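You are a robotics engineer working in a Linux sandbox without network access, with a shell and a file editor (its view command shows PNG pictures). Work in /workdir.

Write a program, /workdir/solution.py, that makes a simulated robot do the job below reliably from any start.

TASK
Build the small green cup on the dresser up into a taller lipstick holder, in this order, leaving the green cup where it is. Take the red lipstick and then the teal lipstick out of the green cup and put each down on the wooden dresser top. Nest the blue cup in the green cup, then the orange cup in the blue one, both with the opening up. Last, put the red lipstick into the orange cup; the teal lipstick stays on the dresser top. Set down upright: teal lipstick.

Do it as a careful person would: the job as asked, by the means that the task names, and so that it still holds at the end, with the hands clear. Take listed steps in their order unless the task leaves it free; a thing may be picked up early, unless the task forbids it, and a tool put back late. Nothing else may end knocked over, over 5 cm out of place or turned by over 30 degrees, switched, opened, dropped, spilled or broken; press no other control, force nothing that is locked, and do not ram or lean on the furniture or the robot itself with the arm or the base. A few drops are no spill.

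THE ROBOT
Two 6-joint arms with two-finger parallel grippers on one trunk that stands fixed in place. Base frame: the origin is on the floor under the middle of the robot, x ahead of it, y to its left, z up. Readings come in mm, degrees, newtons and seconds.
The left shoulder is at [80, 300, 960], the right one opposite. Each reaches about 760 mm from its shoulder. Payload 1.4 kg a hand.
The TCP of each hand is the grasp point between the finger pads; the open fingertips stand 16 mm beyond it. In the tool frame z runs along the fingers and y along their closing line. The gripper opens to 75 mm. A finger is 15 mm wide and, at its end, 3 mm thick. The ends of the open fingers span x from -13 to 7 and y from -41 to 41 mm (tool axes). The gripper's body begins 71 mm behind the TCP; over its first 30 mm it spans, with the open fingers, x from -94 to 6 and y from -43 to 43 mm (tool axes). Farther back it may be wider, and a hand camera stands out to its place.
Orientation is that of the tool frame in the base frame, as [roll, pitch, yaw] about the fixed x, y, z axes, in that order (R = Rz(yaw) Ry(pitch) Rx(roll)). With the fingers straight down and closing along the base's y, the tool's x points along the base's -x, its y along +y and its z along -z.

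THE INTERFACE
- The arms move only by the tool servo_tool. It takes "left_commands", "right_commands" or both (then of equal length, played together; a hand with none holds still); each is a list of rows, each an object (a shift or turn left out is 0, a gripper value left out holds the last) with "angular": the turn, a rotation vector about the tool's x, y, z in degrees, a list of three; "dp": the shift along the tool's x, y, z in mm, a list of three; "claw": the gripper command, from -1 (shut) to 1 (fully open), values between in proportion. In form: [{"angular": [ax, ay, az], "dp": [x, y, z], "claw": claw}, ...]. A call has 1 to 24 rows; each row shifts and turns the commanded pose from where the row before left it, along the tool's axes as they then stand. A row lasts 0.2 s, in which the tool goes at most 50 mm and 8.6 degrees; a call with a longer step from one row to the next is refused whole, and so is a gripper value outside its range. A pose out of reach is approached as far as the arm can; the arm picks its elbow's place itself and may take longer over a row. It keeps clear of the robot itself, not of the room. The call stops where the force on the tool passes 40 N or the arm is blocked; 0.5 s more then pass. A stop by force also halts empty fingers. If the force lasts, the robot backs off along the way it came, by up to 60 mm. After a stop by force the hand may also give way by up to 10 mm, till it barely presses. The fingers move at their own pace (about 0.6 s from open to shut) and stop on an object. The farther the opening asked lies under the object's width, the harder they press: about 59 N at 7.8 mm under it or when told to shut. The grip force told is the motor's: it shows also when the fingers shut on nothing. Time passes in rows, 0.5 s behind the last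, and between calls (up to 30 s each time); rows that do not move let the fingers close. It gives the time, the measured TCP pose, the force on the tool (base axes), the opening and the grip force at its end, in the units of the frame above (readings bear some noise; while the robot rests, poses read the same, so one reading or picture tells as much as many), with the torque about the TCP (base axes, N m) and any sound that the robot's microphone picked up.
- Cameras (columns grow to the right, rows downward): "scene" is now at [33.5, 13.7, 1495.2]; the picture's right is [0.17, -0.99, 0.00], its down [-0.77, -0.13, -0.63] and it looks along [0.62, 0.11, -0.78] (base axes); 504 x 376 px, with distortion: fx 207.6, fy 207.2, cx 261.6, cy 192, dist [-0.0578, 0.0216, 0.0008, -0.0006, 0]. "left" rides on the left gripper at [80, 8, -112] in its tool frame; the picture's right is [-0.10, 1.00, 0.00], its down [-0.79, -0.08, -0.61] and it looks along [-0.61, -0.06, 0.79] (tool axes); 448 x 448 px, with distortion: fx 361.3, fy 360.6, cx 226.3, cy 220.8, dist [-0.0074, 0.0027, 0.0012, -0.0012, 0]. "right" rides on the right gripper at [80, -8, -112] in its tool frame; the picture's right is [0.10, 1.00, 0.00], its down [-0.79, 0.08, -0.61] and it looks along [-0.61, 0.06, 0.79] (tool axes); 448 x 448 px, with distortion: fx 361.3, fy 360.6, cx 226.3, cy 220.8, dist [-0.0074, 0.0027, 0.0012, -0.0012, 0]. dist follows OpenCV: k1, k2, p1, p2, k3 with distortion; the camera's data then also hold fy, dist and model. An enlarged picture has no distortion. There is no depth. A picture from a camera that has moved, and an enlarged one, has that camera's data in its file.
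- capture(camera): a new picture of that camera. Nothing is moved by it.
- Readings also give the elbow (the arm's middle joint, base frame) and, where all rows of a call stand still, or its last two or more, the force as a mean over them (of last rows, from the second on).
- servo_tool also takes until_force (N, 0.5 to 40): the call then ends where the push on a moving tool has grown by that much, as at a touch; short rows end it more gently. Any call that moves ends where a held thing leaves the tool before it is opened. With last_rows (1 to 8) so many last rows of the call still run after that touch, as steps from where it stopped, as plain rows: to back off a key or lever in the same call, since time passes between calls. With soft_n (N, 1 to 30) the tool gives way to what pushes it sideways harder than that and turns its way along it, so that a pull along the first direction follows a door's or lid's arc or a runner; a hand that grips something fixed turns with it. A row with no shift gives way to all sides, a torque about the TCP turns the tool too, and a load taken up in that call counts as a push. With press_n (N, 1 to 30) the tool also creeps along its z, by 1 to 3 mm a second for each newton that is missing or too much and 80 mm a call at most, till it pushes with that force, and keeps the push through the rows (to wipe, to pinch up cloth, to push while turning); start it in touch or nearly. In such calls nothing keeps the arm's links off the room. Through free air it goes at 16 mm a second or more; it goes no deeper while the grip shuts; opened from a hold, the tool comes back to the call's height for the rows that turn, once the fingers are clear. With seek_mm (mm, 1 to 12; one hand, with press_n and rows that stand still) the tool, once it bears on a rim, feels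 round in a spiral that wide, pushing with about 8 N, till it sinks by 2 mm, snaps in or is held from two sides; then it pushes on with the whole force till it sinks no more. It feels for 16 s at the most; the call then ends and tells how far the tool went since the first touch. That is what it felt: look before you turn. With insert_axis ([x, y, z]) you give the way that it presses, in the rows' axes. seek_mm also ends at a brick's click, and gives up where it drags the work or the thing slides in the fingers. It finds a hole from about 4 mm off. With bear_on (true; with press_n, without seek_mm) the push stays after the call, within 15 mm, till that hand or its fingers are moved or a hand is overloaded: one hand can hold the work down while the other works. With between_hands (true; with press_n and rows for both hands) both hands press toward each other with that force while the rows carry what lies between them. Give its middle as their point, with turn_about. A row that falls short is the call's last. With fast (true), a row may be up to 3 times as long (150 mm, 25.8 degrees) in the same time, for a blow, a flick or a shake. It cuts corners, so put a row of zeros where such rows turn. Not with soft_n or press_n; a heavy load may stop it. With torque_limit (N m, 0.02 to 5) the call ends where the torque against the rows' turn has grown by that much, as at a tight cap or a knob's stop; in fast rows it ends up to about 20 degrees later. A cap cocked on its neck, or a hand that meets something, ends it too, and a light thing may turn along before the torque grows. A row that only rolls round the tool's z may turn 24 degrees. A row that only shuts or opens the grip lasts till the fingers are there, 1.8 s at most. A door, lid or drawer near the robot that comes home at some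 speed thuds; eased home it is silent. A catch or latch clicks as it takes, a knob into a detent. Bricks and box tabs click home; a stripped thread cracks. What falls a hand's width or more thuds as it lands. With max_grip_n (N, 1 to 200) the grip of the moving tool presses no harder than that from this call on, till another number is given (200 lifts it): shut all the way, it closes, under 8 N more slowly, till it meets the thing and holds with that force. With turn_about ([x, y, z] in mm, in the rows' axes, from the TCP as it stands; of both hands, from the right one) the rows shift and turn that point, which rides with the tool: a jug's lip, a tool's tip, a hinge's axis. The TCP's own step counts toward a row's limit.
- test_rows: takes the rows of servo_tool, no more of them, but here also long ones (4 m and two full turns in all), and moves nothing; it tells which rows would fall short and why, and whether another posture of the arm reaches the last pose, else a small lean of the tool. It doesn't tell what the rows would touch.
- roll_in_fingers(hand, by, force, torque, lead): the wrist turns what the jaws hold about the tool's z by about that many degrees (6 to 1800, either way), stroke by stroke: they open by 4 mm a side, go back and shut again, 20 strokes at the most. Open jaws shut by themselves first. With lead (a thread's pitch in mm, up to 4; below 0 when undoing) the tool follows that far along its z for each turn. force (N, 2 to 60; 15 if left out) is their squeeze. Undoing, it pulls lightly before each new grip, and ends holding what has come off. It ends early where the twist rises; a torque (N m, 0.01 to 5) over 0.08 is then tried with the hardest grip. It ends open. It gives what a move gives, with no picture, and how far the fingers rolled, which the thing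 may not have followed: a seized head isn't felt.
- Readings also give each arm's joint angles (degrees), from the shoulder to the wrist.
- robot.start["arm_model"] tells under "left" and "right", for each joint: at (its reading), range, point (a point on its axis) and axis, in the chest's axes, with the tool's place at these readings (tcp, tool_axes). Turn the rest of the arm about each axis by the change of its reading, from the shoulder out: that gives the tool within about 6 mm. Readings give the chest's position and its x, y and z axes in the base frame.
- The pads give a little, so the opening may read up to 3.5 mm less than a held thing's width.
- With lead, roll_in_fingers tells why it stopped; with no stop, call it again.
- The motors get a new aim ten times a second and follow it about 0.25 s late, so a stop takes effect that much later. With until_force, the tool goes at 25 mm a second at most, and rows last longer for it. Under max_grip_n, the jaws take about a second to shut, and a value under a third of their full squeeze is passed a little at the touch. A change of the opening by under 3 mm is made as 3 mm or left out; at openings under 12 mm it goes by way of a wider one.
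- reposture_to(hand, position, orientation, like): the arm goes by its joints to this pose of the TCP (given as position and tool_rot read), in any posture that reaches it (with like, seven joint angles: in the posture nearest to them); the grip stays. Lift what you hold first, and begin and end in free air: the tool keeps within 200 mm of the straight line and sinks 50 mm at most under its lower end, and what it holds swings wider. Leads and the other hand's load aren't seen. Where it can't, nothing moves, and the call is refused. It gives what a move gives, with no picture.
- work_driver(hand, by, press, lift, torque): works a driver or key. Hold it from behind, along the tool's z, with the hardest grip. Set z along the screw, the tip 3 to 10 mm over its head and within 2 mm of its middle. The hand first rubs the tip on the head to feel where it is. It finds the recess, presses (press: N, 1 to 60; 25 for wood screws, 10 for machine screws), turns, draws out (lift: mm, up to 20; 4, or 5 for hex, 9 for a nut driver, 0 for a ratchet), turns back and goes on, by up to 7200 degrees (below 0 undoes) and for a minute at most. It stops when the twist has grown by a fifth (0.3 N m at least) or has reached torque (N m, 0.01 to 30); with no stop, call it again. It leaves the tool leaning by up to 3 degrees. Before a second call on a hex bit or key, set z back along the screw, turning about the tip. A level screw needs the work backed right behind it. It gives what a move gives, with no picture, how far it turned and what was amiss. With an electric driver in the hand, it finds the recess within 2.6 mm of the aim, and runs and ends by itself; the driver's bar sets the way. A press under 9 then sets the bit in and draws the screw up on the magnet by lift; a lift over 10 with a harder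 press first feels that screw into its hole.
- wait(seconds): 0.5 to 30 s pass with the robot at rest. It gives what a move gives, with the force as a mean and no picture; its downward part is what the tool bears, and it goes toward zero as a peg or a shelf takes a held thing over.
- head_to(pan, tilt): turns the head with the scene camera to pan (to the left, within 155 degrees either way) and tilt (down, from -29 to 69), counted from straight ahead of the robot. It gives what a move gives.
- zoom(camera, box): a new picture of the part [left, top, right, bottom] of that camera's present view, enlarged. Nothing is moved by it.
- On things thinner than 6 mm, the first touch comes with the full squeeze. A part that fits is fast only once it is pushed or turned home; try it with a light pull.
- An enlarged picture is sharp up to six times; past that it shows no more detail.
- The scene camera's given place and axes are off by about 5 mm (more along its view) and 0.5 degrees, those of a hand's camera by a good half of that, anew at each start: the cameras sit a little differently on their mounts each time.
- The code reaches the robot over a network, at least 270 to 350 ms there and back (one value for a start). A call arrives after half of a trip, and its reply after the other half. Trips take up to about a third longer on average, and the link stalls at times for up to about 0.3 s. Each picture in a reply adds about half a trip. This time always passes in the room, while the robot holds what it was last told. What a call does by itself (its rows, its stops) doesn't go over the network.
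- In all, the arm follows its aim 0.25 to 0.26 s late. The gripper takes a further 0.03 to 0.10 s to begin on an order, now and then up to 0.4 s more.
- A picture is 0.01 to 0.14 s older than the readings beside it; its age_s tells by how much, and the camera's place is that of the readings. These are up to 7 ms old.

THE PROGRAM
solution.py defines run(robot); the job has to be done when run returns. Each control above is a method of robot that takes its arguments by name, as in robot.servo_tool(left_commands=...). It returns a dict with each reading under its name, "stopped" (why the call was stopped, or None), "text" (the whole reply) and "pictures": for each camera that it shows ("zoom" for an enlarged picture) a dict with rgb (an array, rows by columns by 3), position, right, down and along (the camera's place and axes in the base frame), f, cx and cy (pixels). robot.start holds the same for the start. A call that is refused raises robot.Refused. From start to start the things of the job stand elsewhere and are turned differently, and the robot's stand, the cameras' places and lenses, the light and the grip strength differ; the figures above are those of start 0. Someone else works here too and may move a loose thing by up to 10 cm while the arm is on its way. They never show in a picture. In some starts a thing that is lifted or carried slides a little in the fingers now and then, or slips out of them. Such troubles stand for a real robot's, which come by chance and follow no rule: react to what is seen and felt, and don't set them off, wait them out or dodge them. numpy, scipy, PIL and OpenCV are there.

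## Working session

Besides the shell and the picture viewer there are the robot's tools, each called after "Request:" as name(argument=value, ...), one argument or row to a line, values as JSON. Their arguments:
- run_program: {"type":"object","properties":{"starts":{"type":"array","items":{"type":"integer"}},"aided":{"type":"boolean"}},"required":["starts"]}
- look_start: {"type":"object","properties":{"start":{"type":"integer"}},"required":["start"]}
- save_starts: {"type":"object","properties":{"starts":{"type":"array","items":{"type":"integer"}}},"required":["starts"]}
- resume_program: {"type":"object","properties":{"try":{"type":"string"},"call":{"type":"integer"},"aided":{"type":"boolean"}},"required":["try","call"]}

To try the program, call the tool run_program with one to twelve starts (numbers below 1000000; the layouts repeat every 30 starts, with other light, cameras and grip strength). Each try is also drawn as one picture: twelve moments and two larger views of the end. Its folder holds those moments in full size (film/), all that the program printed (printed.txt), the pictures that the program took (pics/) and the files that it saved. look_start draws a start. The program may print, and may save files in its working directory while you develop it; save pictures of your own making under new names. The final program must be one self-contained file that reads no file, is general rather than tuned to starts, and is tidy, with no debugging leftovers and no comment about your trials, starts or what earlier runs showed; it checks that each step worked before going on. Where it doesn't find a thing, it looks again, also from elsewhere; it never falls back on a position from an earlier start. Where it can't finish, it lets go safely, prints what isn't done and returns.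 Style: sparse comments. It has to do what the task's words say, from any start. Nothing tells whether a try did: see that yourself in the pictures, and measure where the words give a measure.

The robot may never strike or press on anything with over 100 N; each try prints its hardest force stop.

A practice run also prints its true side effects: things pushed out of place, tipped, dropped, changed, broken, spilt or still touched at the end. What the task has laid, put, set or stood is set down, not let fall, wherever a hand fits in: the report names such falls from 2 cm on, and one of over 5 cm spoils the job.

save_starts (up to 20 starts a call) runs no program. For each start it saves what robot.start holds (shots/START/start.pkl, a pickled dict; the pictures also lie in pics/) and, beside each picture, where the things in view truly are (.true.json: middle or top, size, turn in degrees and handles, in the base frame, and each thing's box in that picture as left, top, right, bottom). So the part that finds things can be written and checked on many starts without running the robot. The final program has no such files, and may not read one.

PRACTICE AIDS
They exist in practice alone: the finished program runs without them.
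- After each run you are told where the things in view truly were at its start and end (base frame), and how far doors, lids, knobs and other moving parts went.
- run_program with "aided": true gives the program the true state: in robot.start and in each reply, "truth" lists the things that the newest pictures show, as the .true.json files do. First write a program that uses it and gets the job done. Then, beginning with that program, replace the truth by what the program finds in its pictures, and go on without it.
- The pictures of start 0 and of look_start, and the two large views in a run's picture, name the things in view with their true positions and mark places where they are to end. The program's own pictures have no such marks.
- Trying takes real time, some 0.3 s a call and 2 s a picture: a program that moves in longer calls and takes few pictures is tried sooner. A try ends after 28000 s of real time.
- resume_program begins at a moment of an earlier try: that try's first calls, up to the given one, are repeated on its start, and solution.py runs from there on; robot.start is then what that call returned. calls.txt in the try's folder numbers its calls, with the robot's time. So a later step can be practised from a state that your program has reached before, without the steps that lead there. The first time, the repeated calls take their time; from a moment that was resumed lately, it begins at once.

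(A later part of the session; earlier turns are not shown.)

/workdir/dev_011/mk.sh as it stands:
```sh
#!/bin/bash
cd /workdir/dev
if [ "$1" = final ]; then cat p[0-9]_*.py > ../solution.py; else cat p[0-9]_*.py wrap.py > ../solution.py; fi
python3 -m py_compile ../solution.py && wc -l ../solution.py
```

View /workdir/pics/z.png

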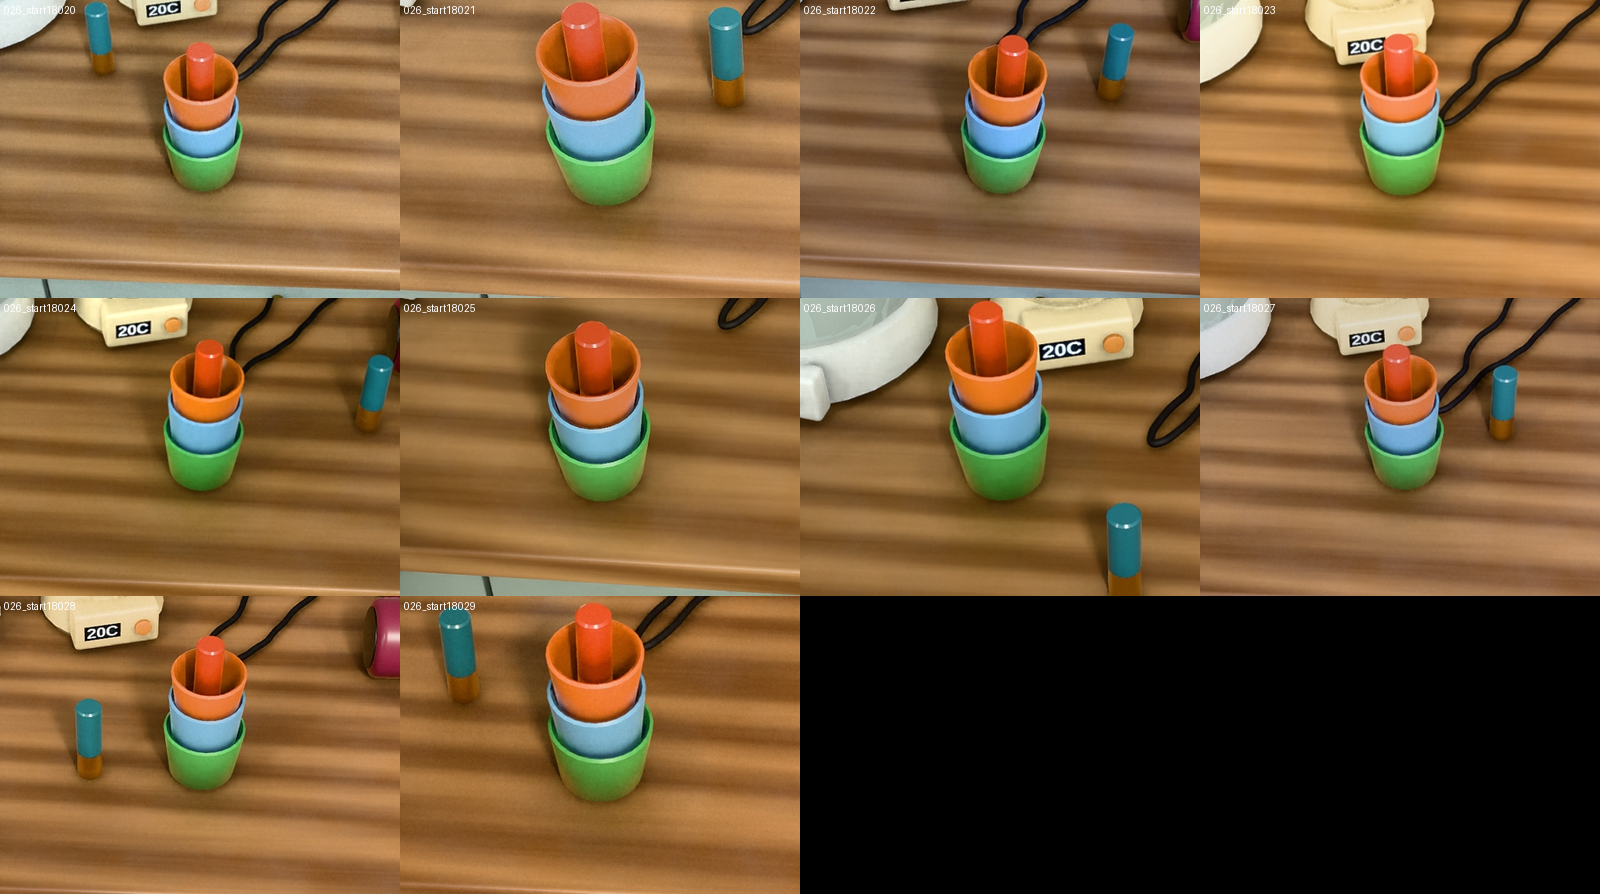

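```bash
cd /workdir && python3 - <<'E'
from PIL import Image, ImageDraw
def sheet(items,out,cols=5,W=340):
    rows=(len(items)+cols-1)//cols
    S=Image.new('RGB',(W*cols,W*rows))
    for i,(d,n) in enumerate(items):
        im=Image.open(f'runs/{d}/pics/{n}.png').convert('RGB'); im.thumbnail((W,W))
        ImageDraw.Draw(im).text((3,3),d[-5:]+' '+n,fill=(255,255,0))
        S.paste(im,((i%cols)*W,(i//cols)*W))
    S.save(out)
a='026_start18022'; b='026_start18023'
sheet([(a,n) for n in ['143_zoom','151_left','155_left','164_zoom','165_zoom']]+[(b,n) for n in ['056_zoom','067_left','079_zoom','080_zoom','090_left','095_left','099_left','103_zoom','104_zoom','105_zoom','117_left','120_left','134_zoom','135_zoom','136_zoom']],'pics/slips026.png')
E
ls runs/025_start18006/pics | grep png | tr '\n' ' '; sed -n 1266,1446p solution.py
```

```text
000_left.png 000_right.png 000_scene.png 006_scene.png 007_zoom.png 008_zoom.png 009_zoom.png 010_zoom.png 014_left.png 016_left.png 020_left.png 024_left.png 028_left.png 031_left.png 043_zoom.png 044_zoom.png 045_zoom.png 047_zoom.png 050_right.png 052_right.png 058_right.png 061_right.png 063_right.png 067_right.png 070_right.png 072_right.png 083_zoom.png 084_zoom.png 085_zoom.png 086_zoom.png 088_zoom.png 092_right.png 094_right.png 097_right.png 101_right.png 105_right.png 110_right.png 112_right.png 114_right.png 122_zoom.png 123_zoom.png 125_zoom.png 126_zoom.png 127_zoom.png 129_right.png 132_right.png 134_right.png 137_right.png 140_right.png 144_right.png 147_right.png 155_zoom.png 156_zoom.png 157_zoom.png 159_zoom.png 162_scene.png 163_zoom.png 164_zoom.png 167_scene.png 168_zoom.png 169_zoom.png 171_right.png 175_right.png 178_right.png 192_scene.png 193_zoom.png 194_zoom.png 195_zoom.png 196_zoom.png 198_left.png 200_left.png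 202_left.png 207_left.png 209_left.png 213_left.png 215_left.png 223_zoom.png 224_zoom.png 225_zoom.png         cost, arm, pick, _ = self.plan.transfer(self.arms, thing, middles, extra, cup)
        if cost > 30:
            raise Setback(f"no hand can take the {name} one")
        self.bound_for = cup
        self.bad_grasps.append(pick)
        self.take(arm, thing, pick)
        self.bad_grasps.pop()
        if cup:
            self.put_in(arm, self.things[cup])
        else:
            self.put_down(arm, middles, extra)
        self.wary = True

    def company(self, thing):
        """The thing, and whatever is in one stack with it."""
        def root(other):
            return root(self.things[other.holder]) if other.holder else other

        return [thing] + [other for other in self.plan.others(thing.name) if root(other) is root(thing)]

    def look(self, arm, thing=None):
        seen = arm.look(list(self.things.values()), self.company(thing) if thing else ())
        for other in self.arms:
            if not other.has_looked:
                other.error[6:] = arm.error[6:]
        if thing and seen is False:
            raise Setback(f"the {thing.name} one is not where it was")
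        if self.wary and arm.puzzled:
            self.wary = False
            self.bad_grasps.clear()
            raise Setback("something may have been moved")
        return seen

    def take(self, arm, thing, pick):
        offset, way = pick.p - thing.top, self.plan.way_out(arm, pick, thing.name)

        def goal(back):
            return Pose(thing.top + offset + back * way, pick.axes)

        def cost():
            return self.plan.picking(arm, goal(0).p[None], pick.axes[None], thing, 0)[0]

        planned = cost()
        arm.move(self.plan.route(arm, goal(STANDOFF + 10)))
        self.look(arm, thing)
        if cost() > 1.5 * planned + 1.5:
            raise Setback(f"the {thing.name} one is harder to reach than it seemed")
        arm.move([goal(28)], pace=15)
        self.look(arm, thing)
        for _ in range(4):
            arm.home_in(goal(0))
            self.look(arm, thing)
            if arm.miss(goal(0)) < 2:
                break
        arm.grip(0, max_grip_n=14 if thing.name in CUPS else 20)
        if abs(arm.opening - 2 * thing.radius + 2) > 6:
            raise Setback(f"the fingers have not closed on the {thing.name} one")
        raised = Pose(*self.plan.lifted(arm.pose.p, arm.pose.axes, thing))
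        arm.held = thing.moved(arm.pose.inverse())
        arm.held.middle[1] = 0
        del self.things[thing.name]
        for _ in range(3):
            if arm.pose.p[2] < raised.p[2] - 4:
                arm.move([raised.shifted(2 * UP)], pace=12)
        self.look(arm)

    def put_down(self, arm, middles, extra):
        put, _ = self.plan.placing(arm, arm.held, middles, extra, None)
        middle = put.apply(arm.held.middle)
        arm.move(self.plan.route(arm, put.shifted(30 * UP)), pace=14)
        self.look(arm)
        arm.move([arm.holding_at(middle + 9 * UP)], pace=8)
        self.look(arm)
        self.let_go(arm, middle, None)

    def put_in(self, arm, cup):
        name = arm.held.name
        depth = (cup.top - cup.seat(name))[2] + arm.held.height / 2

        def hover():
            return self.plan.placing(arm, arm.held, cup.seat(name)[None], [0], cup.name)[0].shifted((depth + 18) * UP)

        arm.move(self.plan.route(arm, self.plan.lookout(arm, hover())), pace=14)
        if not self.look(arm, cup):
            raise Setback(f"the {cup.name} one is out of the hand camera's sight")
        arm.move(self.plan.route(arm, hover()), pace=12)
        for _ in range(4):
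            arm.home_in(arm.holding_at(cup.seat(name) + (depth + 7) * UP))
            self.look(arm, cup)
            if arm.miss(arm.holding_at(cup.seat(name) + (depth + 7) * UP)) < (2 if name in CUPS else 4):
                break
        arm.move([arm.holding_at(cup.seat(name) + 8 * UP)], pace=6)
        self.look(arm)
        self.let_go(arm, cup.seat(name), cup.name)

    def let_go(self, arm, middle, holder):
        name = arm.held.name
        arm.lower(arm.pose.apply(arm.held.middle)[2] - middle[2], 0 if holder else 8)
        if arm.pose.apply(arm.held.middle)[2] - middle[2] > 12:
            raise Setback(f"the {name} one has met something on its way down")
        arm.held = None
        arm.grip(75)
        self.things[name] = placed(name, middle, UP, holder)
        arm.move([arm.pose.shifted(STANDOFF * self.plan.way_out(arm, arm.pose, name))], pace=12)
        arm.move(self.plan.route(arm, arm.rest), pace=35)

    def unload(self, arm):
        """After a setback the load gets one more try at its cup, if that can be seen; else it is put down."""
        load, cup, self.bound_for = arm.held.moved(arm.pose), self.bound_for, None
        below = [thing.top[2] for thing in self.things.values()
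                 if norm((thing.middle - load.foot)[:2]) < thing.radius + load.radius + 10]
        arm.move([arm.pose.shifted(max(max(below, default=TABLE) + 25 - load.foot[2], 0) * UP)], pace=10)
        seen, _ = self.recheck([name for name in PROFILES if name in self.things])
        self.things.update(seen)
        if cup in seen and self.plan.placing(arm, arm.held, *self.goals(load, cup), cup)[1] < 15:
            self.put_in(arm, seen[cup])
        else:
            self.put_down(arm, *self.goals(load, None, [load.corners()]))

    def withdraw(self, arm):
        """Takes the hand, empty, away from the dresser."""
        if arm.pose.gap(arm.rest)[0] < 40:
            return
        arm.error_doubt = ERROR_DOUBT
        if self.plan is None:
            arm.move([arm.rest])
        elif arm.is_holding():
            self.unload(arm)
        else:
            arm.held = None
            arm.grip(75)
            arm.move([arm.pose.shifted(30 * self.plan.way_out(arm, arm.pose, None))], pace=12)
            arm.move(self.plan.route(arm, arm.rest), pace=35)

    def advance(self):
        """Looks at what has been done and takes the next step. Tells whether there was none left."""
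        for arm in self.arms:
            self.withdraw(arm)
        self.survey()
        steps = self.steps_left()
        if steps:
            self.transfer(*steps[0])
        return not steps

    def give_up(self):
        self.bound_for, self.wary = None, False
        for arm in self.arms:
            with contextlib.suppress(*self.troubles):
                self.withdraw(arm)
            with contextlib.suppress(*self.troubles):
                if arm.is_holding():
                    arm.lower(arm.held.moved(arm.pose).foot[2] - TABLE, 10)
                    arm.held = None
                    self.withdraw(arm)
        try:
            self.survey()
            for name, cup in self.steps_left():
                where = f"into the {cup} cup" if cup else "upright on the dresser top"
                print(f"Not done: putting the {name} one {where}.")
        except self.troubles as trouble:
            print(f"Not done: the holder could not be finished and checked, for {trouble}.")

    def work(self):
        setbacks = 0
        for _ in range(24):
            try:
                if self.advance():
                    return
                setbacks = 0
            except self.troubles as trouble:
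                print(f"Looking again: {trouble}.")
                setbacks += 1
                if setbacks == 6:
                    break
        self.give_up()


def run(robot):
    Job(robot).work()
```

View /workdir/pics/slips026.png

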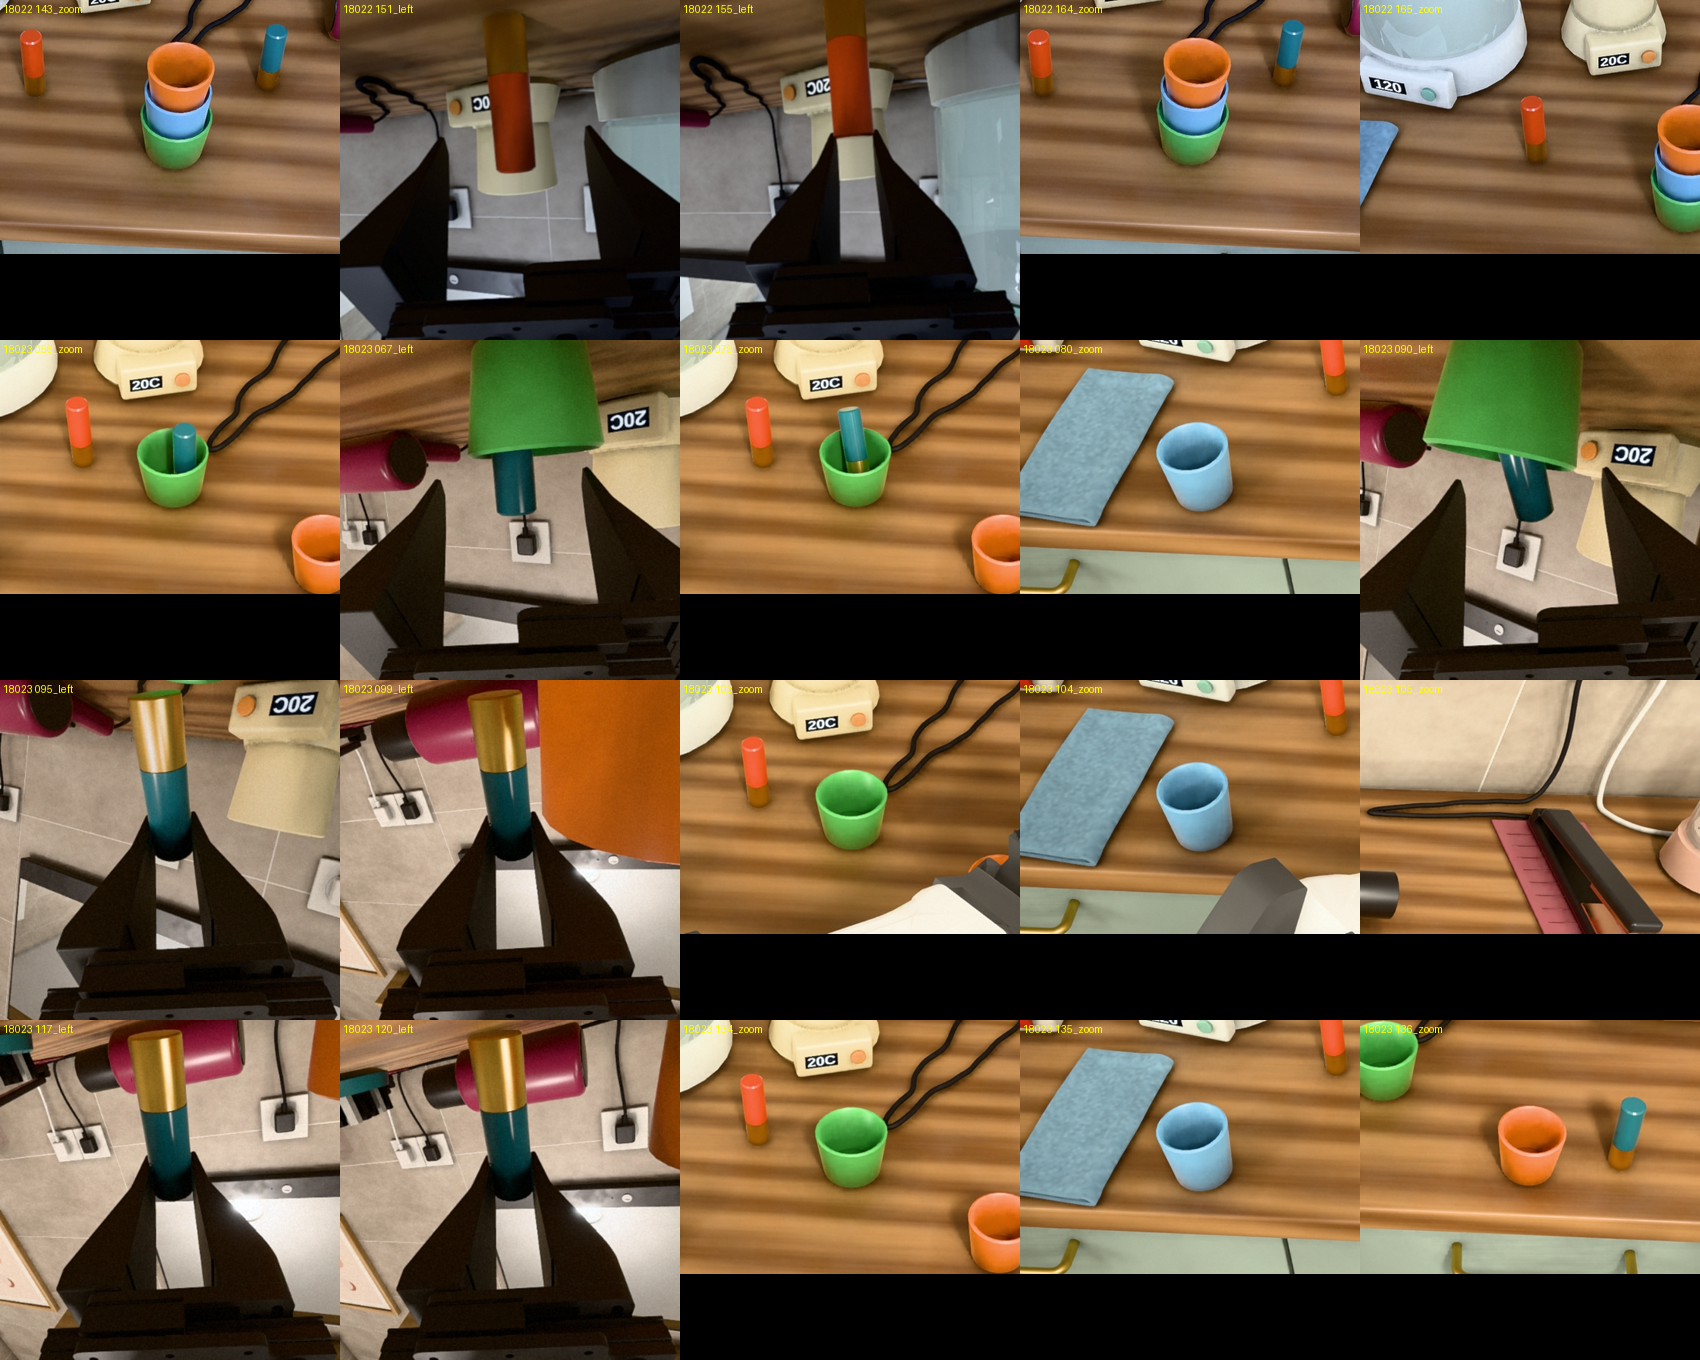

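```bash
cd /workdir && sed -n 765,886p solution.py; echo ......; sed -n 990,1266p solution.py
```

```text
        clearer = slid_share > steady_share + (0.06 if slid.name in CUPS else 0.15)
        self.held = slid if clearer and view.overlap(slid, others) > view.overlap(steady, others) - 0.05 else steady


def placed(name, middle, axis=UP, holder=None):
    """A thing at rest, with the doubt that goes with the way it rests."""
    thing = Thing(name, middle, axis)
    thing.holder = holder
    if holder:
        thing.doubt = doubt([8, 8, 1], 8) if name in LIPSTICKS else doubt([2, 2, 8], 4)
    else:
        thing.doubt = doubt([10, 10, 0.3], 0.2) if abs(thing.axis[2]) > 0.9 else doubt([10, 10, 0.3], [1, 1, 15])
    return thing


def lying(name, place, azimuth):
    thing = Thing(name, place)
    taper = (thing.radius - thing.foot_radius) / thing.height
    return placed(name, [*place[:2], TABLE + thing.radius - taper * thing.height / 2], heading(azimuth) + taper * UP)


def stands_free(thing, others):
    """Whether a thing that is said to rest on the dresser keeps out of the others."""
    core = thing.middle + np.outer([-0.4, 0, 0.4], thing.axis) * thing.height
    return bool(thing.holder) or all(other.distance(core).min() > 0.4 * thing.radius for other in others)


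def patches(view, shape):
    """The middle and the upper end, in pixels, of each patch that has the thing's colour and about its size."""
    mask = cv2.morphologyEx(view.masks[shape.name].astype(np.uint8), cv2.MORPH_OPEN, np.ones((3, 3), np.uint8))
    labels, _ = ndimage.label(ndimage.binary_closing(mask, np.ones((5, 5))))
    size = shape.radius * view.f[0] / norm(view.at_height(view.size / 2, TABLE) - view.pose.p)
    core, around = (cv2.GaussianBlur(mask.astype(np.float32), (0, 0), size * k) for k in (0.55, 1.3))
    fullness = core - around
    peaks = np.argwhere((fullness == ndimage.maximum_filter(fullness, int(1.2 * size) + 2)) & (fullness > 0.06))
    pixels = np.argwhere(labels)
    for peak in sorted(peaks, key=lambda at: -fullness[tuple(at)])[:10]:
        near = pixels[np.linalg.norm(pixels - peak, axis=1) < 0.75 * size * shape.height / shape.radius]
        owners = labels[tuple(near.T)]
        if len(owners):
            rows, columns = near[owners == np.bincount(owners).argmax()].T
            middle = np.array([columns.mean(), rows.mean()])
            crown = np.array([columns[rows <= rows.min() + 1.3 * size].mean(), rows.min() + 0.72 * size])
            yield middle, crown
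            if shape.name in CUPS and norm(middle - peak[::-1]) > 0.2 * size:
                yield peak[::-1], crown


def guesses(view, name, found, near=None):
    """Ways in which the thing could rest under the patches of its colour, the likeliest first."""
    shape = Thing(name, np.zeros(3))
    filled = {cup.holder for cup in found if cup.name in CUPS}
    cups = [cup for cup in found if cup.name in CUPS and cup.lean < 30 and cup.name not in filled]
    options = [placed(name, cup.seat(name), cup.axis, cup.name) for cup in cups if (name, cup.name) in SEAT]
    inset = (shape.height - CAP_LENGTH) / 2 * (name in LIPSTICKS)
    for middle, crown in patches(view, shape):
        place = view.at_height(middle, TABLE + 30)
        if not 380 < place[0] < 950 or abs(place[1]) > 600 or (near is not None and norm(place - near) > 90):
            continue
        options.append(placed(name, view.at_height(middle, TABLE + shape.height / 2 + inset) - inset * UP))
        if name in CUPS:
            options.append(placed(name, options[-1].middle, -UP))
        else:
            options.append(placed(name, view.at_height(crown, TABLE + shape.height) - UP * shape.height / 2))
            for cup in cups:
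                top = view.at_height(crown, cup.seat(name)[2] + shape.height / 2)
                for foot in (top - UP * shape.height, cup.seat(name) - UP * shape.height / 2):
                    if norm((top - cup.middle)[:2]) < 55 and norm((foot - cup.middle)[:2]) < 20:
                        options.append(placed(name, (top + foot) / 2, top - foot, cup.name))
        for azimuth in range(0, 360, 20):
            place = view.at_height(middle, TABLE + shape.radius) - inset * heading(azimuth)
            options.append(lying(name, place, azimuth))
    options = [option for option in options if stands_free(option, found)]
    scores = [view.overlap(option, found, cells=24) + 0.1 * (option.lean < 30) + 0.1 * bool(option.holder)
              for option in options]
    return [options[i] for i in np.argsort(scores)[::-1] if scores[i] > 0.2]


def find(name, found, overview, closer, expected=None):
    """The thing and the view that shows it, or None. `closer` gives a good view of a rough guess."""
    unknown = set(PROFILES) - {name, *(thing.name for thing in found)}
    overview.hide_colours(unknown, name)
    known = [placed(name, expected.middle, expected.axis, expected.holder)] if expected else []
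    known = [guess for guess in known if guess.holder in (None, *(cup.name for cup in found))
             and overview.overlap(guess, found) > 0.2]
    tried, best, best_score = [], None, 0.6
    for rough in known + guesses(overview, name, found):
        if len(tried) == 5 or best_score > 0.75:
            break
        if any(norm(rough.middle - place) < 70 for place in tried):
            continue
        tried.append(rough.middle)
        view = closer(rough)
        view.hide_colours(unknown, name)
        options = guesses(view, name, found, rough.middle)
        upright, fallen = ([option for option in options if (option.lean < 30) == kind][:4] for kind in (True, False))
        for guess in [rough] * (rough in known) + upright + fallen:
            if name in CUPS and not guess.holder:
                shift = view.best_shift([guess], found, reach=24, step=2)
                guess.middle = view.at_height(view.pixels(guess.middle) + shift, guess.middle[2])
            (share, count), = view.fit([guess], found, reaches=(12, 8, 5, 4, 3))
            score = 0.5 * share + 0.5 * view.overlap(guess, found) + 0.05 * (guess.lean < 30)
            if score > best_score and count > 10 and stands_free(guess, found):
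                best, best_score = (guess, view), score
    return best


def refine(thing, view, found):
    """Fits the thing once more, now that all that may hide it is known."""
    view.hide_colours((), thing.name)
    if thing.name in LIPSTICKS and thing.lean < 11:
        # So slight a lean cannot last.
        thing.middle, thing.axis = thing.top - UP * thing.height / 2, UP
        thing.doubt = doubt([5, 5, 1], 0.2)
    view.fit([thing], [other for other in found if other is not thing], reaches=(5, 4, 3, 3))
    thing.doubt = 2 * view.covariance[:6, :6] + doubt([1.5, 1.5, 0.5], 0.3)


class Ground:
    """The dresser top as the head camera shows it: bare wood, and room that other things may fill."""
    CELL = 5.0
    LOW = np.array([350.0, -550.0, TABLE])
......
                   (-44, 0, -190, 45, 20, 12)])
STANDOFF = 60.0


def finger_points(narrow, wide):
    """Points, as in BODY, on fingers that sweep between the two openings."""
    return np.array([(x, side * y, z, 0, 3 + (17.5 - z) / 10, 0.6) for x, z in PLATE for side in (-1, 1)
                     for y in np.linspace(narrow / 2, wide / 2 + np.interp(z, (-62, -8, 17), (25, 8, 3.3)),
                                          2 + int((wide - narrow) / 16))])


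def travel_points(opening, held):
    """Points, as in BODY, on the hand and its load, with the wider berth that longer moves need."""
    load = [(*p, 0, 16, 12) for p in held.corners(8)] if held else []
    points = np.vstack([BODY, finger_points(opening, opening), *load])
    return np.column_stack([points[:, :4], points[:, 4] + 8, np.maximum(points[:, 5], 8)])


def grasps(thing):
    """Tool poses that take the thing by its top end, and what each costs for being a slight hold."""
    bites, depths = ((9,), (12, 16, 20)) if thing.name in CUPS else ((3, 6, 9), (11, 16, 22))
    spin, tilt, bite, depth = (v.ravel() for v in np.meshgrid(
        np.radians(np.arange(0, 360, 7.5)), np.radians(np.arange(15, 81, 5)), bites, depths))
    ahead, sin, cos = thing.ring(spin), np.sin(tilt)[:, None], np.cos(tilt)[:, None]
    y, z = np.cross(thing.axis, ahead), ahead * sin - thing.axis * cos
    p = thing.top + thing.axis * (6 * sin + 17.5 * cos - depth[:, None]) + ahead * (bite[:, None] - 6 * cos - 17 * sin)
    slight = 0.6 * ((bites[-1] - bite) / 6) ** 2 + 0.6 * ((depths[-1] - depth) / 11) ** 2
    return p, np.stack([np.cross(y, z), y, z], axis=-1), np.round(np.degrees(tilt)), slight


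def ways_out(axes):
    """Directions in which open fingers may leave a thing: straight back, and two steeper ones."""
    return [unit(steep * UP - axes[..., 2]) for steep in (0, 0.7, 2.5)]


class Planner:
    """Rates tool poses by the arm's reach and by the room that hand and load keep."""

    def __init__(self, things, ground, bad_grasps):
        self.things, self.ground, self.bad_grasps = things, ground, bad_grasps

    def others(self, name):
        return [thing for thing in self.things.values() if thing.name != name]

    def cost(self, arm, p, axes, points, things):
        cost = arm.strain(p, axes)
        good = cost < 15
        world = p[good, None] + points[:, :3] @ np.swapaxes(axes[good], 1, 2)
        radius, want, harm = points[:, 3:].T
        room = self.ground.lookup(self.ground.room, world) - 2 - radius
        gaps = [thing.distance(world) - radius for thing in things]
        gaps += [self.ground.height(world) - radius, np.maximum(room, world[..., 2] - radius - TABLE - 30)]
        cost[good] += sum(risk(gap, want, harm).max(axis=1, initial=0) for gap in gaps)
        cost[good] += np.minimum(shortfall(room, want), 1).max(axis=1, initial=0)
        cost[~good] += 100
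        return cost

    def way_costs(self, arm, p, axes, things):
        points = np.vstack([finger_points(75, 75), BODY])
        return np.array([0.15 * i + np.max([self.cost(arm, p + back * way, axes, points, things)
                                            for back in (14, 30, STANDOFF)], axis=0)
                         for i, way in enumerate(ways_out(axes))])

    def way_out(self, arm, pose, name):
        return ways_out(pose.axes)[self.way_costs(arm, pose.p[None], pose.axes[None], self.others(name)).argmin()]

    def contact_cost(self, arm, p, axes, raised, thing, extra):
        """The cost of gripping or letting go of the thing at these poses, with the ways there and away."""
        others, width = self.others(thing.name), 2 * thing.radius
        cost = np.maximum(self.cost(arm, p, axes, np.vstack([finger_points(width, 75), BODY]), others),
                          self.cost(arm, *raised, np.vstack([finger_points(width, width), BODY]), others))
        some = np.argsort(cost + extra)[:200]
        total = np.full(len(p), np.inf)
        total[some] = np.maximum(cost[some], self.way_costs(arm, p[some], axes[some], others).min(axis=0))
        return total + extra

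    def rise(self, thing):
        """How far the thing has to be lifted to come clear of its cup and of what else is in that."""
        tops = [other.top[2] for other in self.others(thing.name)
                if thing.holder and thing.holder in (other.name, other.holder)]
        return max(tops, default=TABLE + 5) + 22 - thing.corners()[:, 2].min()

    def lifted(self, p, axes, thing):
        """The poses that lift the thing clear. Leaning a lipstick back on its way out of a cup saves reach."""
        rise = self.rise(thing)
        leaning = axes @ turn([0, -rise / 600 if thing.name in LIPSTICKS and thing.holder else 0, 0])
        lever = leaning @ np.swapaxes(axes, -1, -2) @ (p - thing.foot)[..., None]
        return thing.foot + lever[..., 0] + rise * UP, leaning

    def picking(self, arm, p, axes, thing, extra):
        return self.contact_cost(arm, p, axes, self.lifted(p, axes, thing), thing, extra)

    def placing(self, arm, held, middles, extra, holder):
        """The best of the tool poses that stand the held thing upright at one of the middles, and its cost."""
        upright = turn_onto(held.axis, UP)
        facing = np.degrees(np.arctan2(*upright[1::-1, 2]))
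        axes = turn(np.outer(np.radians(np.arange(-90, 91, 7.5) - facing), UP)) @ upright
        p = (middles[:, None] - axes @ held.middle).reshape(-1, 3)
        axes, extra = np.tile(axes, (len(middles), 1, 1)), np.repeat(extra, len(axes))
        some = np.argsort(arm.strain(p, axes) + extra)[:250]
        p, axes, goal = p[some], axes[some], placed(held.name, middles[0], UP, holder)
        cost = self.contact_cost(arm, p, axes, (p + self.rise(goal) * UP, axes), goal, extra[some])
        return Pose(p[cost.argmin()], axes[cost.argmin()]), cost.min()

    def transfer(self, arms, thing, middles, extra, holder):
        """The best arm, its pose for taking the thing and its pose for putting it down."""
        p, axes, tilts, slight = grasps(thing)
        for bad in self.bad_grasps:
            if norm(bad.p - thing.top) < 35:
                slight = slight + 0.8 * np.exp(-(np.linalg.norm(axes[:, :, 2] - bad.axes[:, 2], axis=1) / 0.25) ** 2)
        options = []
        for arm in arms:
            cost = arm.strain(p, axes) + slight + 200
            some = cost < 210
            cost[some] = self.picking(arm, p[some], axes[some], thing, slight[some])
            for tilt in np.unique(tilts):
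                i = np.argmin(np.where(tilts == tilt, cost, np.inf))
                options.append((cost[i], arm, Pose(p[i], axes[i])))
        best = (np.inf,)
        for cost, arm, pick in sorted(options, key=lambda option: option[0]):
            if cost < best[0]:
                put, more = self.placing(arm, thing.moved(pick.inverse()), middles, extra, holder)
                best = min(best, (cost + more, arm, pick, put), key=lambda option: option[0])
        return best

    def spots(self, thing, later=()):
        """Free places on the bare wood for the thing, and their costs; `later` are the moves to come."""
        ground = self.ground
        places = ground.places[::3, ::3].reshape(-1, 3)
        way = np.linalg.norm((places - thing.middle)[:, :2], axis=1)
        gaps = [other.distance(places + 20 * UP) for other in self.others(thing.name)]
        margin = np.min([ground.lookup(ground.bare, places), *gaps], axis=0) - thing.radius
        good = (margin > 12) & (way < 350)
        if not good.any():
            raise Setback("there is no free place on the dresser top")
        middles = places[good] + UP * thing.height / 2
        cost = 2 * shortfall(margin[good], 50) + way[good] / 400
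        shape = Thing(thing.name, np.zeros(3))
        for points in later:
            gap = shape.distance(points - middles[:, None]).min(axis=1)
            cost += np.minimum(shortfall(gap, 45), 1.5)
        some = np.argsort(cost)[:60]
        return middles[some], cost[some]

    def swept(self, arms, name, holder):
        """Points that hand and load will pass when that thing is put into that cup."""
        thing = self.things[name]
        _, _, pick, put = self.transfer(arms, thing, self.things[holder].seat(name)[None], [0], holder)
        points = np.vstack([BODY[:, :3], finger_points(75, 75)[::4, :3], thing.moved(pick.inverse()).corners(4)])
        poses = [pose.shifted(-back * pose.axes[:, 2]) for pose in (pick, put) for back in (0, STANDOFF)]
        poses += [pick.toward(put, part).shifted(30 * UP) for part in np.linspace(0, 1, 7)]
        return np.vstack([pose.apply(points) for pose in poses])

    def shadow(self, eye):
        """Points that will lie behind the finished stack, as seen from the head or a shoulder."""
        corners = np.vstack([self.things["green"].corners(6) + height * UP for height in (0, 70)])
        points = np.vstack([corners + way * unit(corners - eye) for way in range(0, 200, 25)])
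        return points[points[:, 2] > TABLE]

    def rate(self, arm, poses):
        things = list(self.things.values())
        for thing in self.things.values():
            if arm.held and thing.name in LIPSTICKS and thing.holder:
                # A finger may have shoved it to anywhere in its cup.
                cup = self.things[thing.holder]
                things.append(Thing(cup.name, cup.middle + (thing.top - cup.top) * UP))
        return self.cost(arm, np.array([pose.p for pose in poses]), np.array([pose.axes for pose in poses]),
                         travel_points(arm.opening, arm.held), things)

    def route(self, arm, goal):
        """Waypoints to the goal: straight there, or by way of higher places or ones nearer to the shoulder."""
        start = arm.pose
        level = max(start.p[2], goal.p[2])

        def via(end, rise, pull):
            return Pose([*(end.p - pull * unit((end.p - arm.base) * [1, 1, 0]))[:2], level + rise], end.axes)

        def leg_cost(a, b):
            length = max(a.gap(b)[0], 2 * a.gap(b)[1])
            count = int(length / 12) + 1
            poses = [a.toward(b, (i + 0.5) / count) for i in range(count)]
            return length * (1 / 600 + self.rate(arm, poses).mean() / 50)

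        options = [(leg_cost(start, goal), [goal])]
        for rise in (0, 20, 45, 80, 130):
            firsts, lasts = ([via(end, rise, pull) for pull in (0, 30, 80)] for end in (start, goal))
            leave, arrive = [leg_cost(start, a) for a in firsts], [leg_cost(b, goal) for b in lasts]
            for i, j in ((0, 0), (1, 0), (0, 1), (1, 1), (2, 0), (0, 2), (2, 2)):
                cost = leave[i] + leg_cost(firsts[i], lasts[j]) + arrive[j] + 0.05
                options.append((cost, [firsts[i], lasts[j], goal]))
            options += [(leave[i] + leg_cost(firsts[i], goal) + 0.02, [firsts[i], goal]) for i in (0, 1)]
            options += [(leg_cost(start, lasts[j]) + arrive[j] + 0.02, [lasts[j], goal]) for j in (0, 1)]
        return min(options, key=lambda option: option[0])[1]

    def lookout(self, arm, hover):
        """A pose near the hovering one from which the hand camera sees the cup past the load."""
        ahead, side = unit(hover.axes[:, 2] * [1, 1, 0]), hover.axes[:, 1]
        offsets = (65, -65, 50, -50) if arm.held.name in CUPS else (35, -35)
        poses = [hover.shifted(y * side - back * ahead + up * UP)
                 for y in offsets for back in (75, 55, 95) for up in (0, 20)]
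        start = arm.pose.p
        cost = self.rate(arm, poses) + [norm(pose.p - start) / 1000 + 0.02 * i for i, pose in enumerate(poses)]
        return poses[cost.argmin()]


class Job:
    def __init__(self, robot):
        self.head, self.arms = Head(robot), [Arm(robot, side) for side in ("left", "right")]
        self.troubles = (Setback, robot.Refused, ValueError, cv2.error)
        self.things, self.plan, self.bad_grasps = {}, None, []
        self.bound_for, self.wary = None, True

    def recheck(self, names):
        """Looks with the head. If a thing has moved, what the hand cameras lately learnt from it is void."""
        seen, overview = self.head.survey(names, self.things)
        moved = any(norm((thing.middle - self.things[name].middle)[:2]) > 9
                    for name, thing in seen.items() if name in self.things and not thing.holder)
        for arm in self.arms:
            if moved:
                arm.error, arm.error_doubt = arm.trusted_error, ERROR_DOUBT
            arm.trusted_error = arm.error.copy()
        return seen, overview

    def survey(self):
        self.things, overview = self.recheck(PROFILES)
        self.plan = Planner(self.things, Ground(overview, self.things.values()), self.bad_grasps)
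        for arm in self.arms:
            if len(self.things) < len(PROFILES):
                self.search(arm)
                self.plan.ground = Ground(overview, self.things.values())

    def search(self, arm):
        """Looks over the dresser top with a hand camera for what the head has not found."""
        side = np.sign(arm.base[1])
        for y, azimuth in ((300, -5), (300, -35), (100, -10)):
            if len(self.things) < len(PROFILES):
                arm.move(self.plan.route(arm, Pose([450, side * y, TABLE + 210], tool_axes(side * azimuth, 22))))
                arm.look(list(self.things.values()))
                view = arm.view()
                view.pose = arm.pose @ view.pose
                for name in [name for name in PROFILES if name not in self.things]:
                    result = find(name, list(self.things.values()), view, lambda rough: view)
                    if result:
                        self.things[name] = result[0].with_doubt([5, 5, 0.5], 0.5)
        arm.move(self.plan.route(arm, arm.rest), pace=35)

    def steps_left(self):
        """Each thing that is still to be moved and the cup that it goes into, None standing for the dresser top."""
        missing = [name for name in PROFILES if name not in self.things]
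        if missing:
            raise Setback(f"the {' and the '.join(missing)} one is not to be seen")
        if self.things["green"].lean > 30:
            raise Setback("the green cup has fallen over")
        red, teal, blue, orange = (self.things[name] for name in ("red", "teal", "blue", "orange"))
        nested = blue.holder == "green"
        stacked = nested and orange.holder == "blue"
        filled = stacked and red.holder == "orange"
        steps = [("red", None, red.holder and not filled), ("teal", None, teal.holder or teal.lean > 10),
                 ("orange", None, orange.holder and not stacked), ("blue", "green", not nested),
                 ("orange", "blue", not stacked), ("red", "orange", not filled)]
        return [(name, cup) for name, cup, due in steps if due]

    def goals(self, thing, cup, avoid=()):
        """The places where the thing's middle may come to rest, and their costs."""
        if cup:
            return self.things[cup].seat(thing.name)[None], [0]
        later = [self.plan.swept(self.arms, name, "green") for name in ("blue", "orange", "red")
                 if name != thing.name and not self.things[name].holder]
        later.append(self.plan.shadow(self.head.wide.pose.p))
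        if thing.name != "teal":
            later.append(self.plan.shadow(self.arms[int(self.things["green"].middle[1] < 0)].base))
        return self.plan.spots(thing, [*later, *avoid])

    def transfer(self, name, cup):
        thing = self.things[name]
        middles, extra = self.goals(thing, cup)
        cost, arm, pick, _ = self.plan.transfer(self.arms, thing, middles, extra, cup)
```

```bash
cd /workdir && cat dev/t46.py; cat dev/mki.sh; cat dev/mk.sh; sed -n 1,17p solution.py; sed -n 66,77p solution.py; sed -n 108,164p solution.py
```

```text
from dbg import *
from multiprocessing import Pool
def azt(P): z = P.axes[:, 2]; return f'a{np.degrees(np.arctan2(z[1], z[0])):.0f} t{np.degrees(np.arccos(-z[2])):.0f}'
class G(Ground):
    def __init__(g, edge):
        x, y, z = (low + g.CELL * np.arange(n) for low, n in zip(g.LOW, (110, 230, 44)))
        pts = np.stack(np.meshgrid(x, y, z, indexing="ij"), axis=-1); g.places = pts[:, :, 0]
        g.edge = edge; g.room = np.full(pts.shape[:3], 200.); X = g.places[..., 0]; g.bare = np.clip(np.minimum(X - edge, edge + 240 - X), 0, None)
def gaps(pl,poses,held,skip=None,extra=()):
    pts=np.vstack([BODY]+[(*p,0,0,0) for p in (held.corners(16) if held else ())])
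    W=np.array([P.apply(pts[:,:3]) for P in poses])
    return np.min([t.distance(W)-pts[:,3] for t in [*pl.others(skip),*extra]]+[pl.ground.height(W)-pts[:,3]],axis=0)
def one(s):
    st=pickle.load(open(f'/workdir/shots/{s}/start.pkl','rb'))
    T=json.load(open(f'/workdir/shots/{s}/pics/000_scene.true.json'))['things']
    class R: start=st
    arms=[Arm(R,'left'),Arm(R,'right')]
    th=truth_things(T); th['red'].holder=th['teal'].holder='green'
    pl=Planner(th,G([t for t in T if 'drawer' in t['name']][0]['handles'][0][0]+21),[]); out=[]
    for n,c in (('red',None),('teal',None),('blue','green'),('orange','blue'),('red','orange'))[:STEPS]:
        if c: m,e=th[c].seat(n)[None],[0]
        else: m,e=pl.spots(th[n],[pl.swept(arms,k,'green') for k in ('blue','orange','red') if k!=n and not th[k].holder]+[pl.shadow(np.array([33,14,1495.]))]+[pl.shadow(arms[int(th['green'].middle[1]<0)].base)]*(n=='red'))
        cost,arm,pick,put=pl.transfer(arms,th[n],m,e,c)
        w=pl.way_out(arm,pick,n); g1=gaps(pl,[pick.shifted(b*w) for b in range(0,76,5)],None,n).min()
        fg=min(t.distance(pick.apply(finger_points(2*th[n].radius,75)[:,:3])).min() for t in pl.others(n))
        h=th[n].moved(pick.inverse()); up=Pose(*pl.lifted(pick.p,pick.axes,th[n])); del th[n]
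        arm.held=h; arm.opening=2*h.radius; arm.read=arm.as_read(up)
        goal=put.shifted(30*UP) if not c else pl.lookout(arm,put.shifted(((th[c].top-th[c].seat(n))[2]+h.height/2+18)*UP))
        path=[arm.pose]+pl.route(arm,goal); poses=[a.toward(b,k) for a,b in zip(path,path[1:]) for k in np.linspace(0,1,30)]
        halo=[Thing('green',th['green'].middle+30*UP)] if n=='red' and not c else []
        g2=gaps(pl,poses,h,extra=halo).min(); el=min(arm.spare_reach(arm.angles(P)) for P in poses+path)
        arm.held=None; arm.opening=75
        th[n]=placed(n,put.apply(h.middle),UP,c)
        out.append(f'{n[0]}{th[n].middle.round().astype(int).tolist()} {cost:.1f} {arm.side[0]} {azt(pick)}>{azt(up).split()[1]} finger{fg:.0f} g{g1:.0f},{g2:.0f} e{el:.0f} w{len(path)-1}')
    return f'{s} '+' | '.join(out)
STEPS=int(sys.argv[1])
with Pool(2) as p: print('\n'.join(p.map(one,[int(a) for a in sys.argv[2:]] or range(30))))
cd /workdir/dev; (bash lib.sh; cat wrap.py; sed "s/@MODE@/$1/" inject.py) > ../solution.py; python3 -m py_compile ../solution.py; cp ../solution.py sol_$2.py
#!/bin/bash
cd /workdir/dev
if [ "$1" = final ]; then cat p[0-9]_*.py > ../solution.py; else (bash lib.sh; cat wrap.py) > ../solution.py; fi
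python3 -m py_compile ../solution.py && wc -l ../solution.py
"""Builds the green cup up into a lipstick holder.

The head camera keeps a model of the five things. Each grasp and set-down is planned on that model
and then steered by the hand camera, since the hand is not quite where the motors say it is.
"""
import contextlib
import copy

import cv2
import numpy as np
from scipy import ndimage
from scipy.spatial.transform import Rotation

TABLE = 840.0
UP = np.array([0.0, 0.0, 1.0])



def heading(degrees):
    return np.array([np.cos(np.radians(degrees)), np.sin(np.radians(degrees)), 0.0])


def tool_axes(azimuth, tilt):
    """Fingers `tilt` degrees up from straight down, toward `azimuth`, closing level."""
    z = heading(azimuth) * np.sin(np.radians(tilt)) - UP * np.cos(np.radians(tilt))
    y = heading(azimuth + 90)
    return np.column_stack([np.cross(y, z), y, z])


class Setback(Exception):
    """A step has failed; the job goes on from a fresh look."""


# The things are bodies of revolution; a profile lists (radius, height) from the foot's middle round.
def cup_profile(foot, rim, height, wall):
    return [(0, 0), (foot - 5, 0), (foot - 1.8, 1.8), (foot, 5), (rim, height - 0.5), (rim - 0.5, height),
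            (rim - wall, height), (foot - wall, 4), (0, 4)]


LIPSTICK = [(0, 0), (9.8, 0), (10.4, 0.8), (10.4, 73.5), (8.9, 75), (0, 75)]
CAP_LENGTH = 48.0
PROFILES = {"green": cup_profile(27.3, 33, 50.7, 2.9), "blue": cup_profile(25.1, 30, 60.6, 3.3),
            "orange": cup_profile(23.1, 29, 51, 3.7), "teal": LIPSTICK, "red": LIPSTICK}
CUPS, LIPSTICKS = ("green", "blue", "orange"), ("red", "teal")
# How far above a cup's foot the next cup comes to rest in it.
SEAT = {("blue", "green"): 24.5, ("orange", "blue"): 39.5, ("orange", "green"): 6.0}
FLOOR = 6.0


class Thing:
    def __init__(self, name, middle, axis=UP):
        self.name, self.middle, self.axis = name, np.array(middle, float), unit(axis)
        self.profile = np.array(PROFILES[name], float)
        self.radius, self.height = self.profile.max(axis=0)
        self.foot_radius = self.profile[:4, 0].max()
        self.profile[:, 1] -= self.height / 2
        self.holder = None
        self.doubt = doubt(1.5, 0.3)

    @property
    def top(self):
        return self.middle + self.axis * self.height / 2

    @property
    def foot(self):
        return self.middle - self.axis * self.height / 2

    @property
    def lean(self):
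        return angle(self.axis, UP)

    def moved(self, pose):
        other = copy.copy(self)
        other.middle, other.axis = pose.apply(self.middle), pose.axes @ self.axis
        return other

    def with_doubt(self, shift, degrees):
        other = copy.copy(self)
        other.doubt = doubt(shift, degrees)
        return other

    def seat(self, name):
        """Where the middle of that thing lies when it is in this cup."""
        height = max(h for _, h in PROFILES[name])
        return self.foot + self.axis * (SEAT.get((name, self.name), FLOOR) + height / 2)
```

```bash
cd /workdir && python3 - <<'E'
from PIL import Image, ImageDraw
d='runs/025_start18006/pics/'
names=['123_zoom','140_right','144_right','147_right','156_zoom','171_right','175_right','178_right','194_zoom','224_zoom']
W=340
S=Image.new('RGB',(W*5,W*2))
for i,n in enumerate(names):
    im=Image.open(d+n+'.png').convert('RGB'); im.thumbnail((W,W))
    ImageDraw.Draw(im).text((3,3),n,fill=(255,255,0))
    S.paste(im,((i%5)*W,(i//5)*W))
S.save('pics/c18006.png')
E
cmp solution.py runs/026_start18029/solution.py && cmp solution.py runs/024_start15001/solution.py && echo "same file in all three runs"
grep -n -E "open\(|pickle|json|truth|imwrite|\.save|import |print\(" solution.py; echo; grep -n "#" solution.py; echo; grep -h . runs/02[456]_*/printed.txt | cut -c1-70 | sort | uniq -c
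```

```text
same file in all three runs
6:import contextlib
7:import copy
9:import cv2
10:import numpy as np
11:from scipy import ndimage
12:from scipy.spatial.transform import Rotation
1424:                print(f"Not done: putting the {name} one {where}.")
1426:            print(f"Not done: the holder could not be finished and checked, for {trouble}.")
1436:                print(f"Looking again: {trouble}.")

112:# The things are bodies of revolution; a profile lists (radius, height) from the foot's middle round.
123:# How far above a cup's foot the next cup comes to rest in it.
238:# Hue from and to, and the least saturation, of each colour in linear light, where sheen leaves the hue alone.
241:# Red, green and blue of the room as a whole, the dresser top and its drawers, in plain light.
464:# A finger's edge as the hand camera sees it and its corners, in tool axes, y counted from its pad.
524:        # What the readings miss: an angle at each joint, and a shift between the arm and the head camera.
528:        # Each joint trails its command by its sag, and by its friction in the sense of its last motion (degrees).
606:            # Joints that turn fast trail unevenly, which takes the hand off its line.
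617:            # A stop leaves the command unknown; in free air it shows in where the hand comes to rest.
876:        # So slight a lean cannot last.
987:# Rows of x, y, z in tool axes, a radius, the clearance wanted and what a touch costs.
1153:                # A finger may have shoved it to anywhere in its cup.

      5 Looking again: something may have been moved.
      1 Looking again: the left arm was stopped (stopped in row 7 (left hand):
      1 Looking again: the left arm was stopped (stopped in row 8 (left hand):
      1 Looking again: the orange one has met something on its way down.
      1 Looking again: the right arm was stopped (stopped in row 6 (right hand
      1 Looking again: the teal one is not seen in the hand.
```

View /workdir/pics/c18006.png

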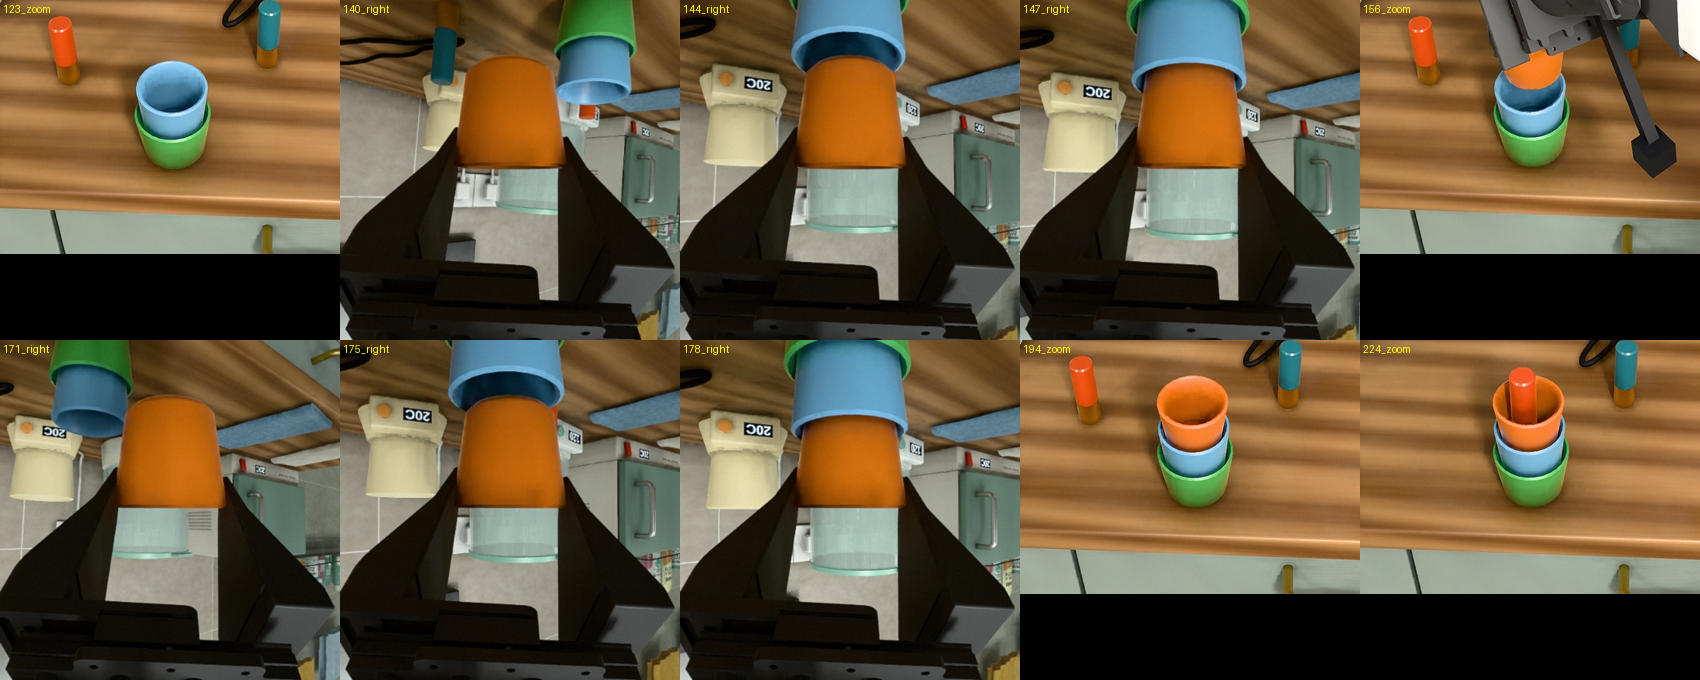

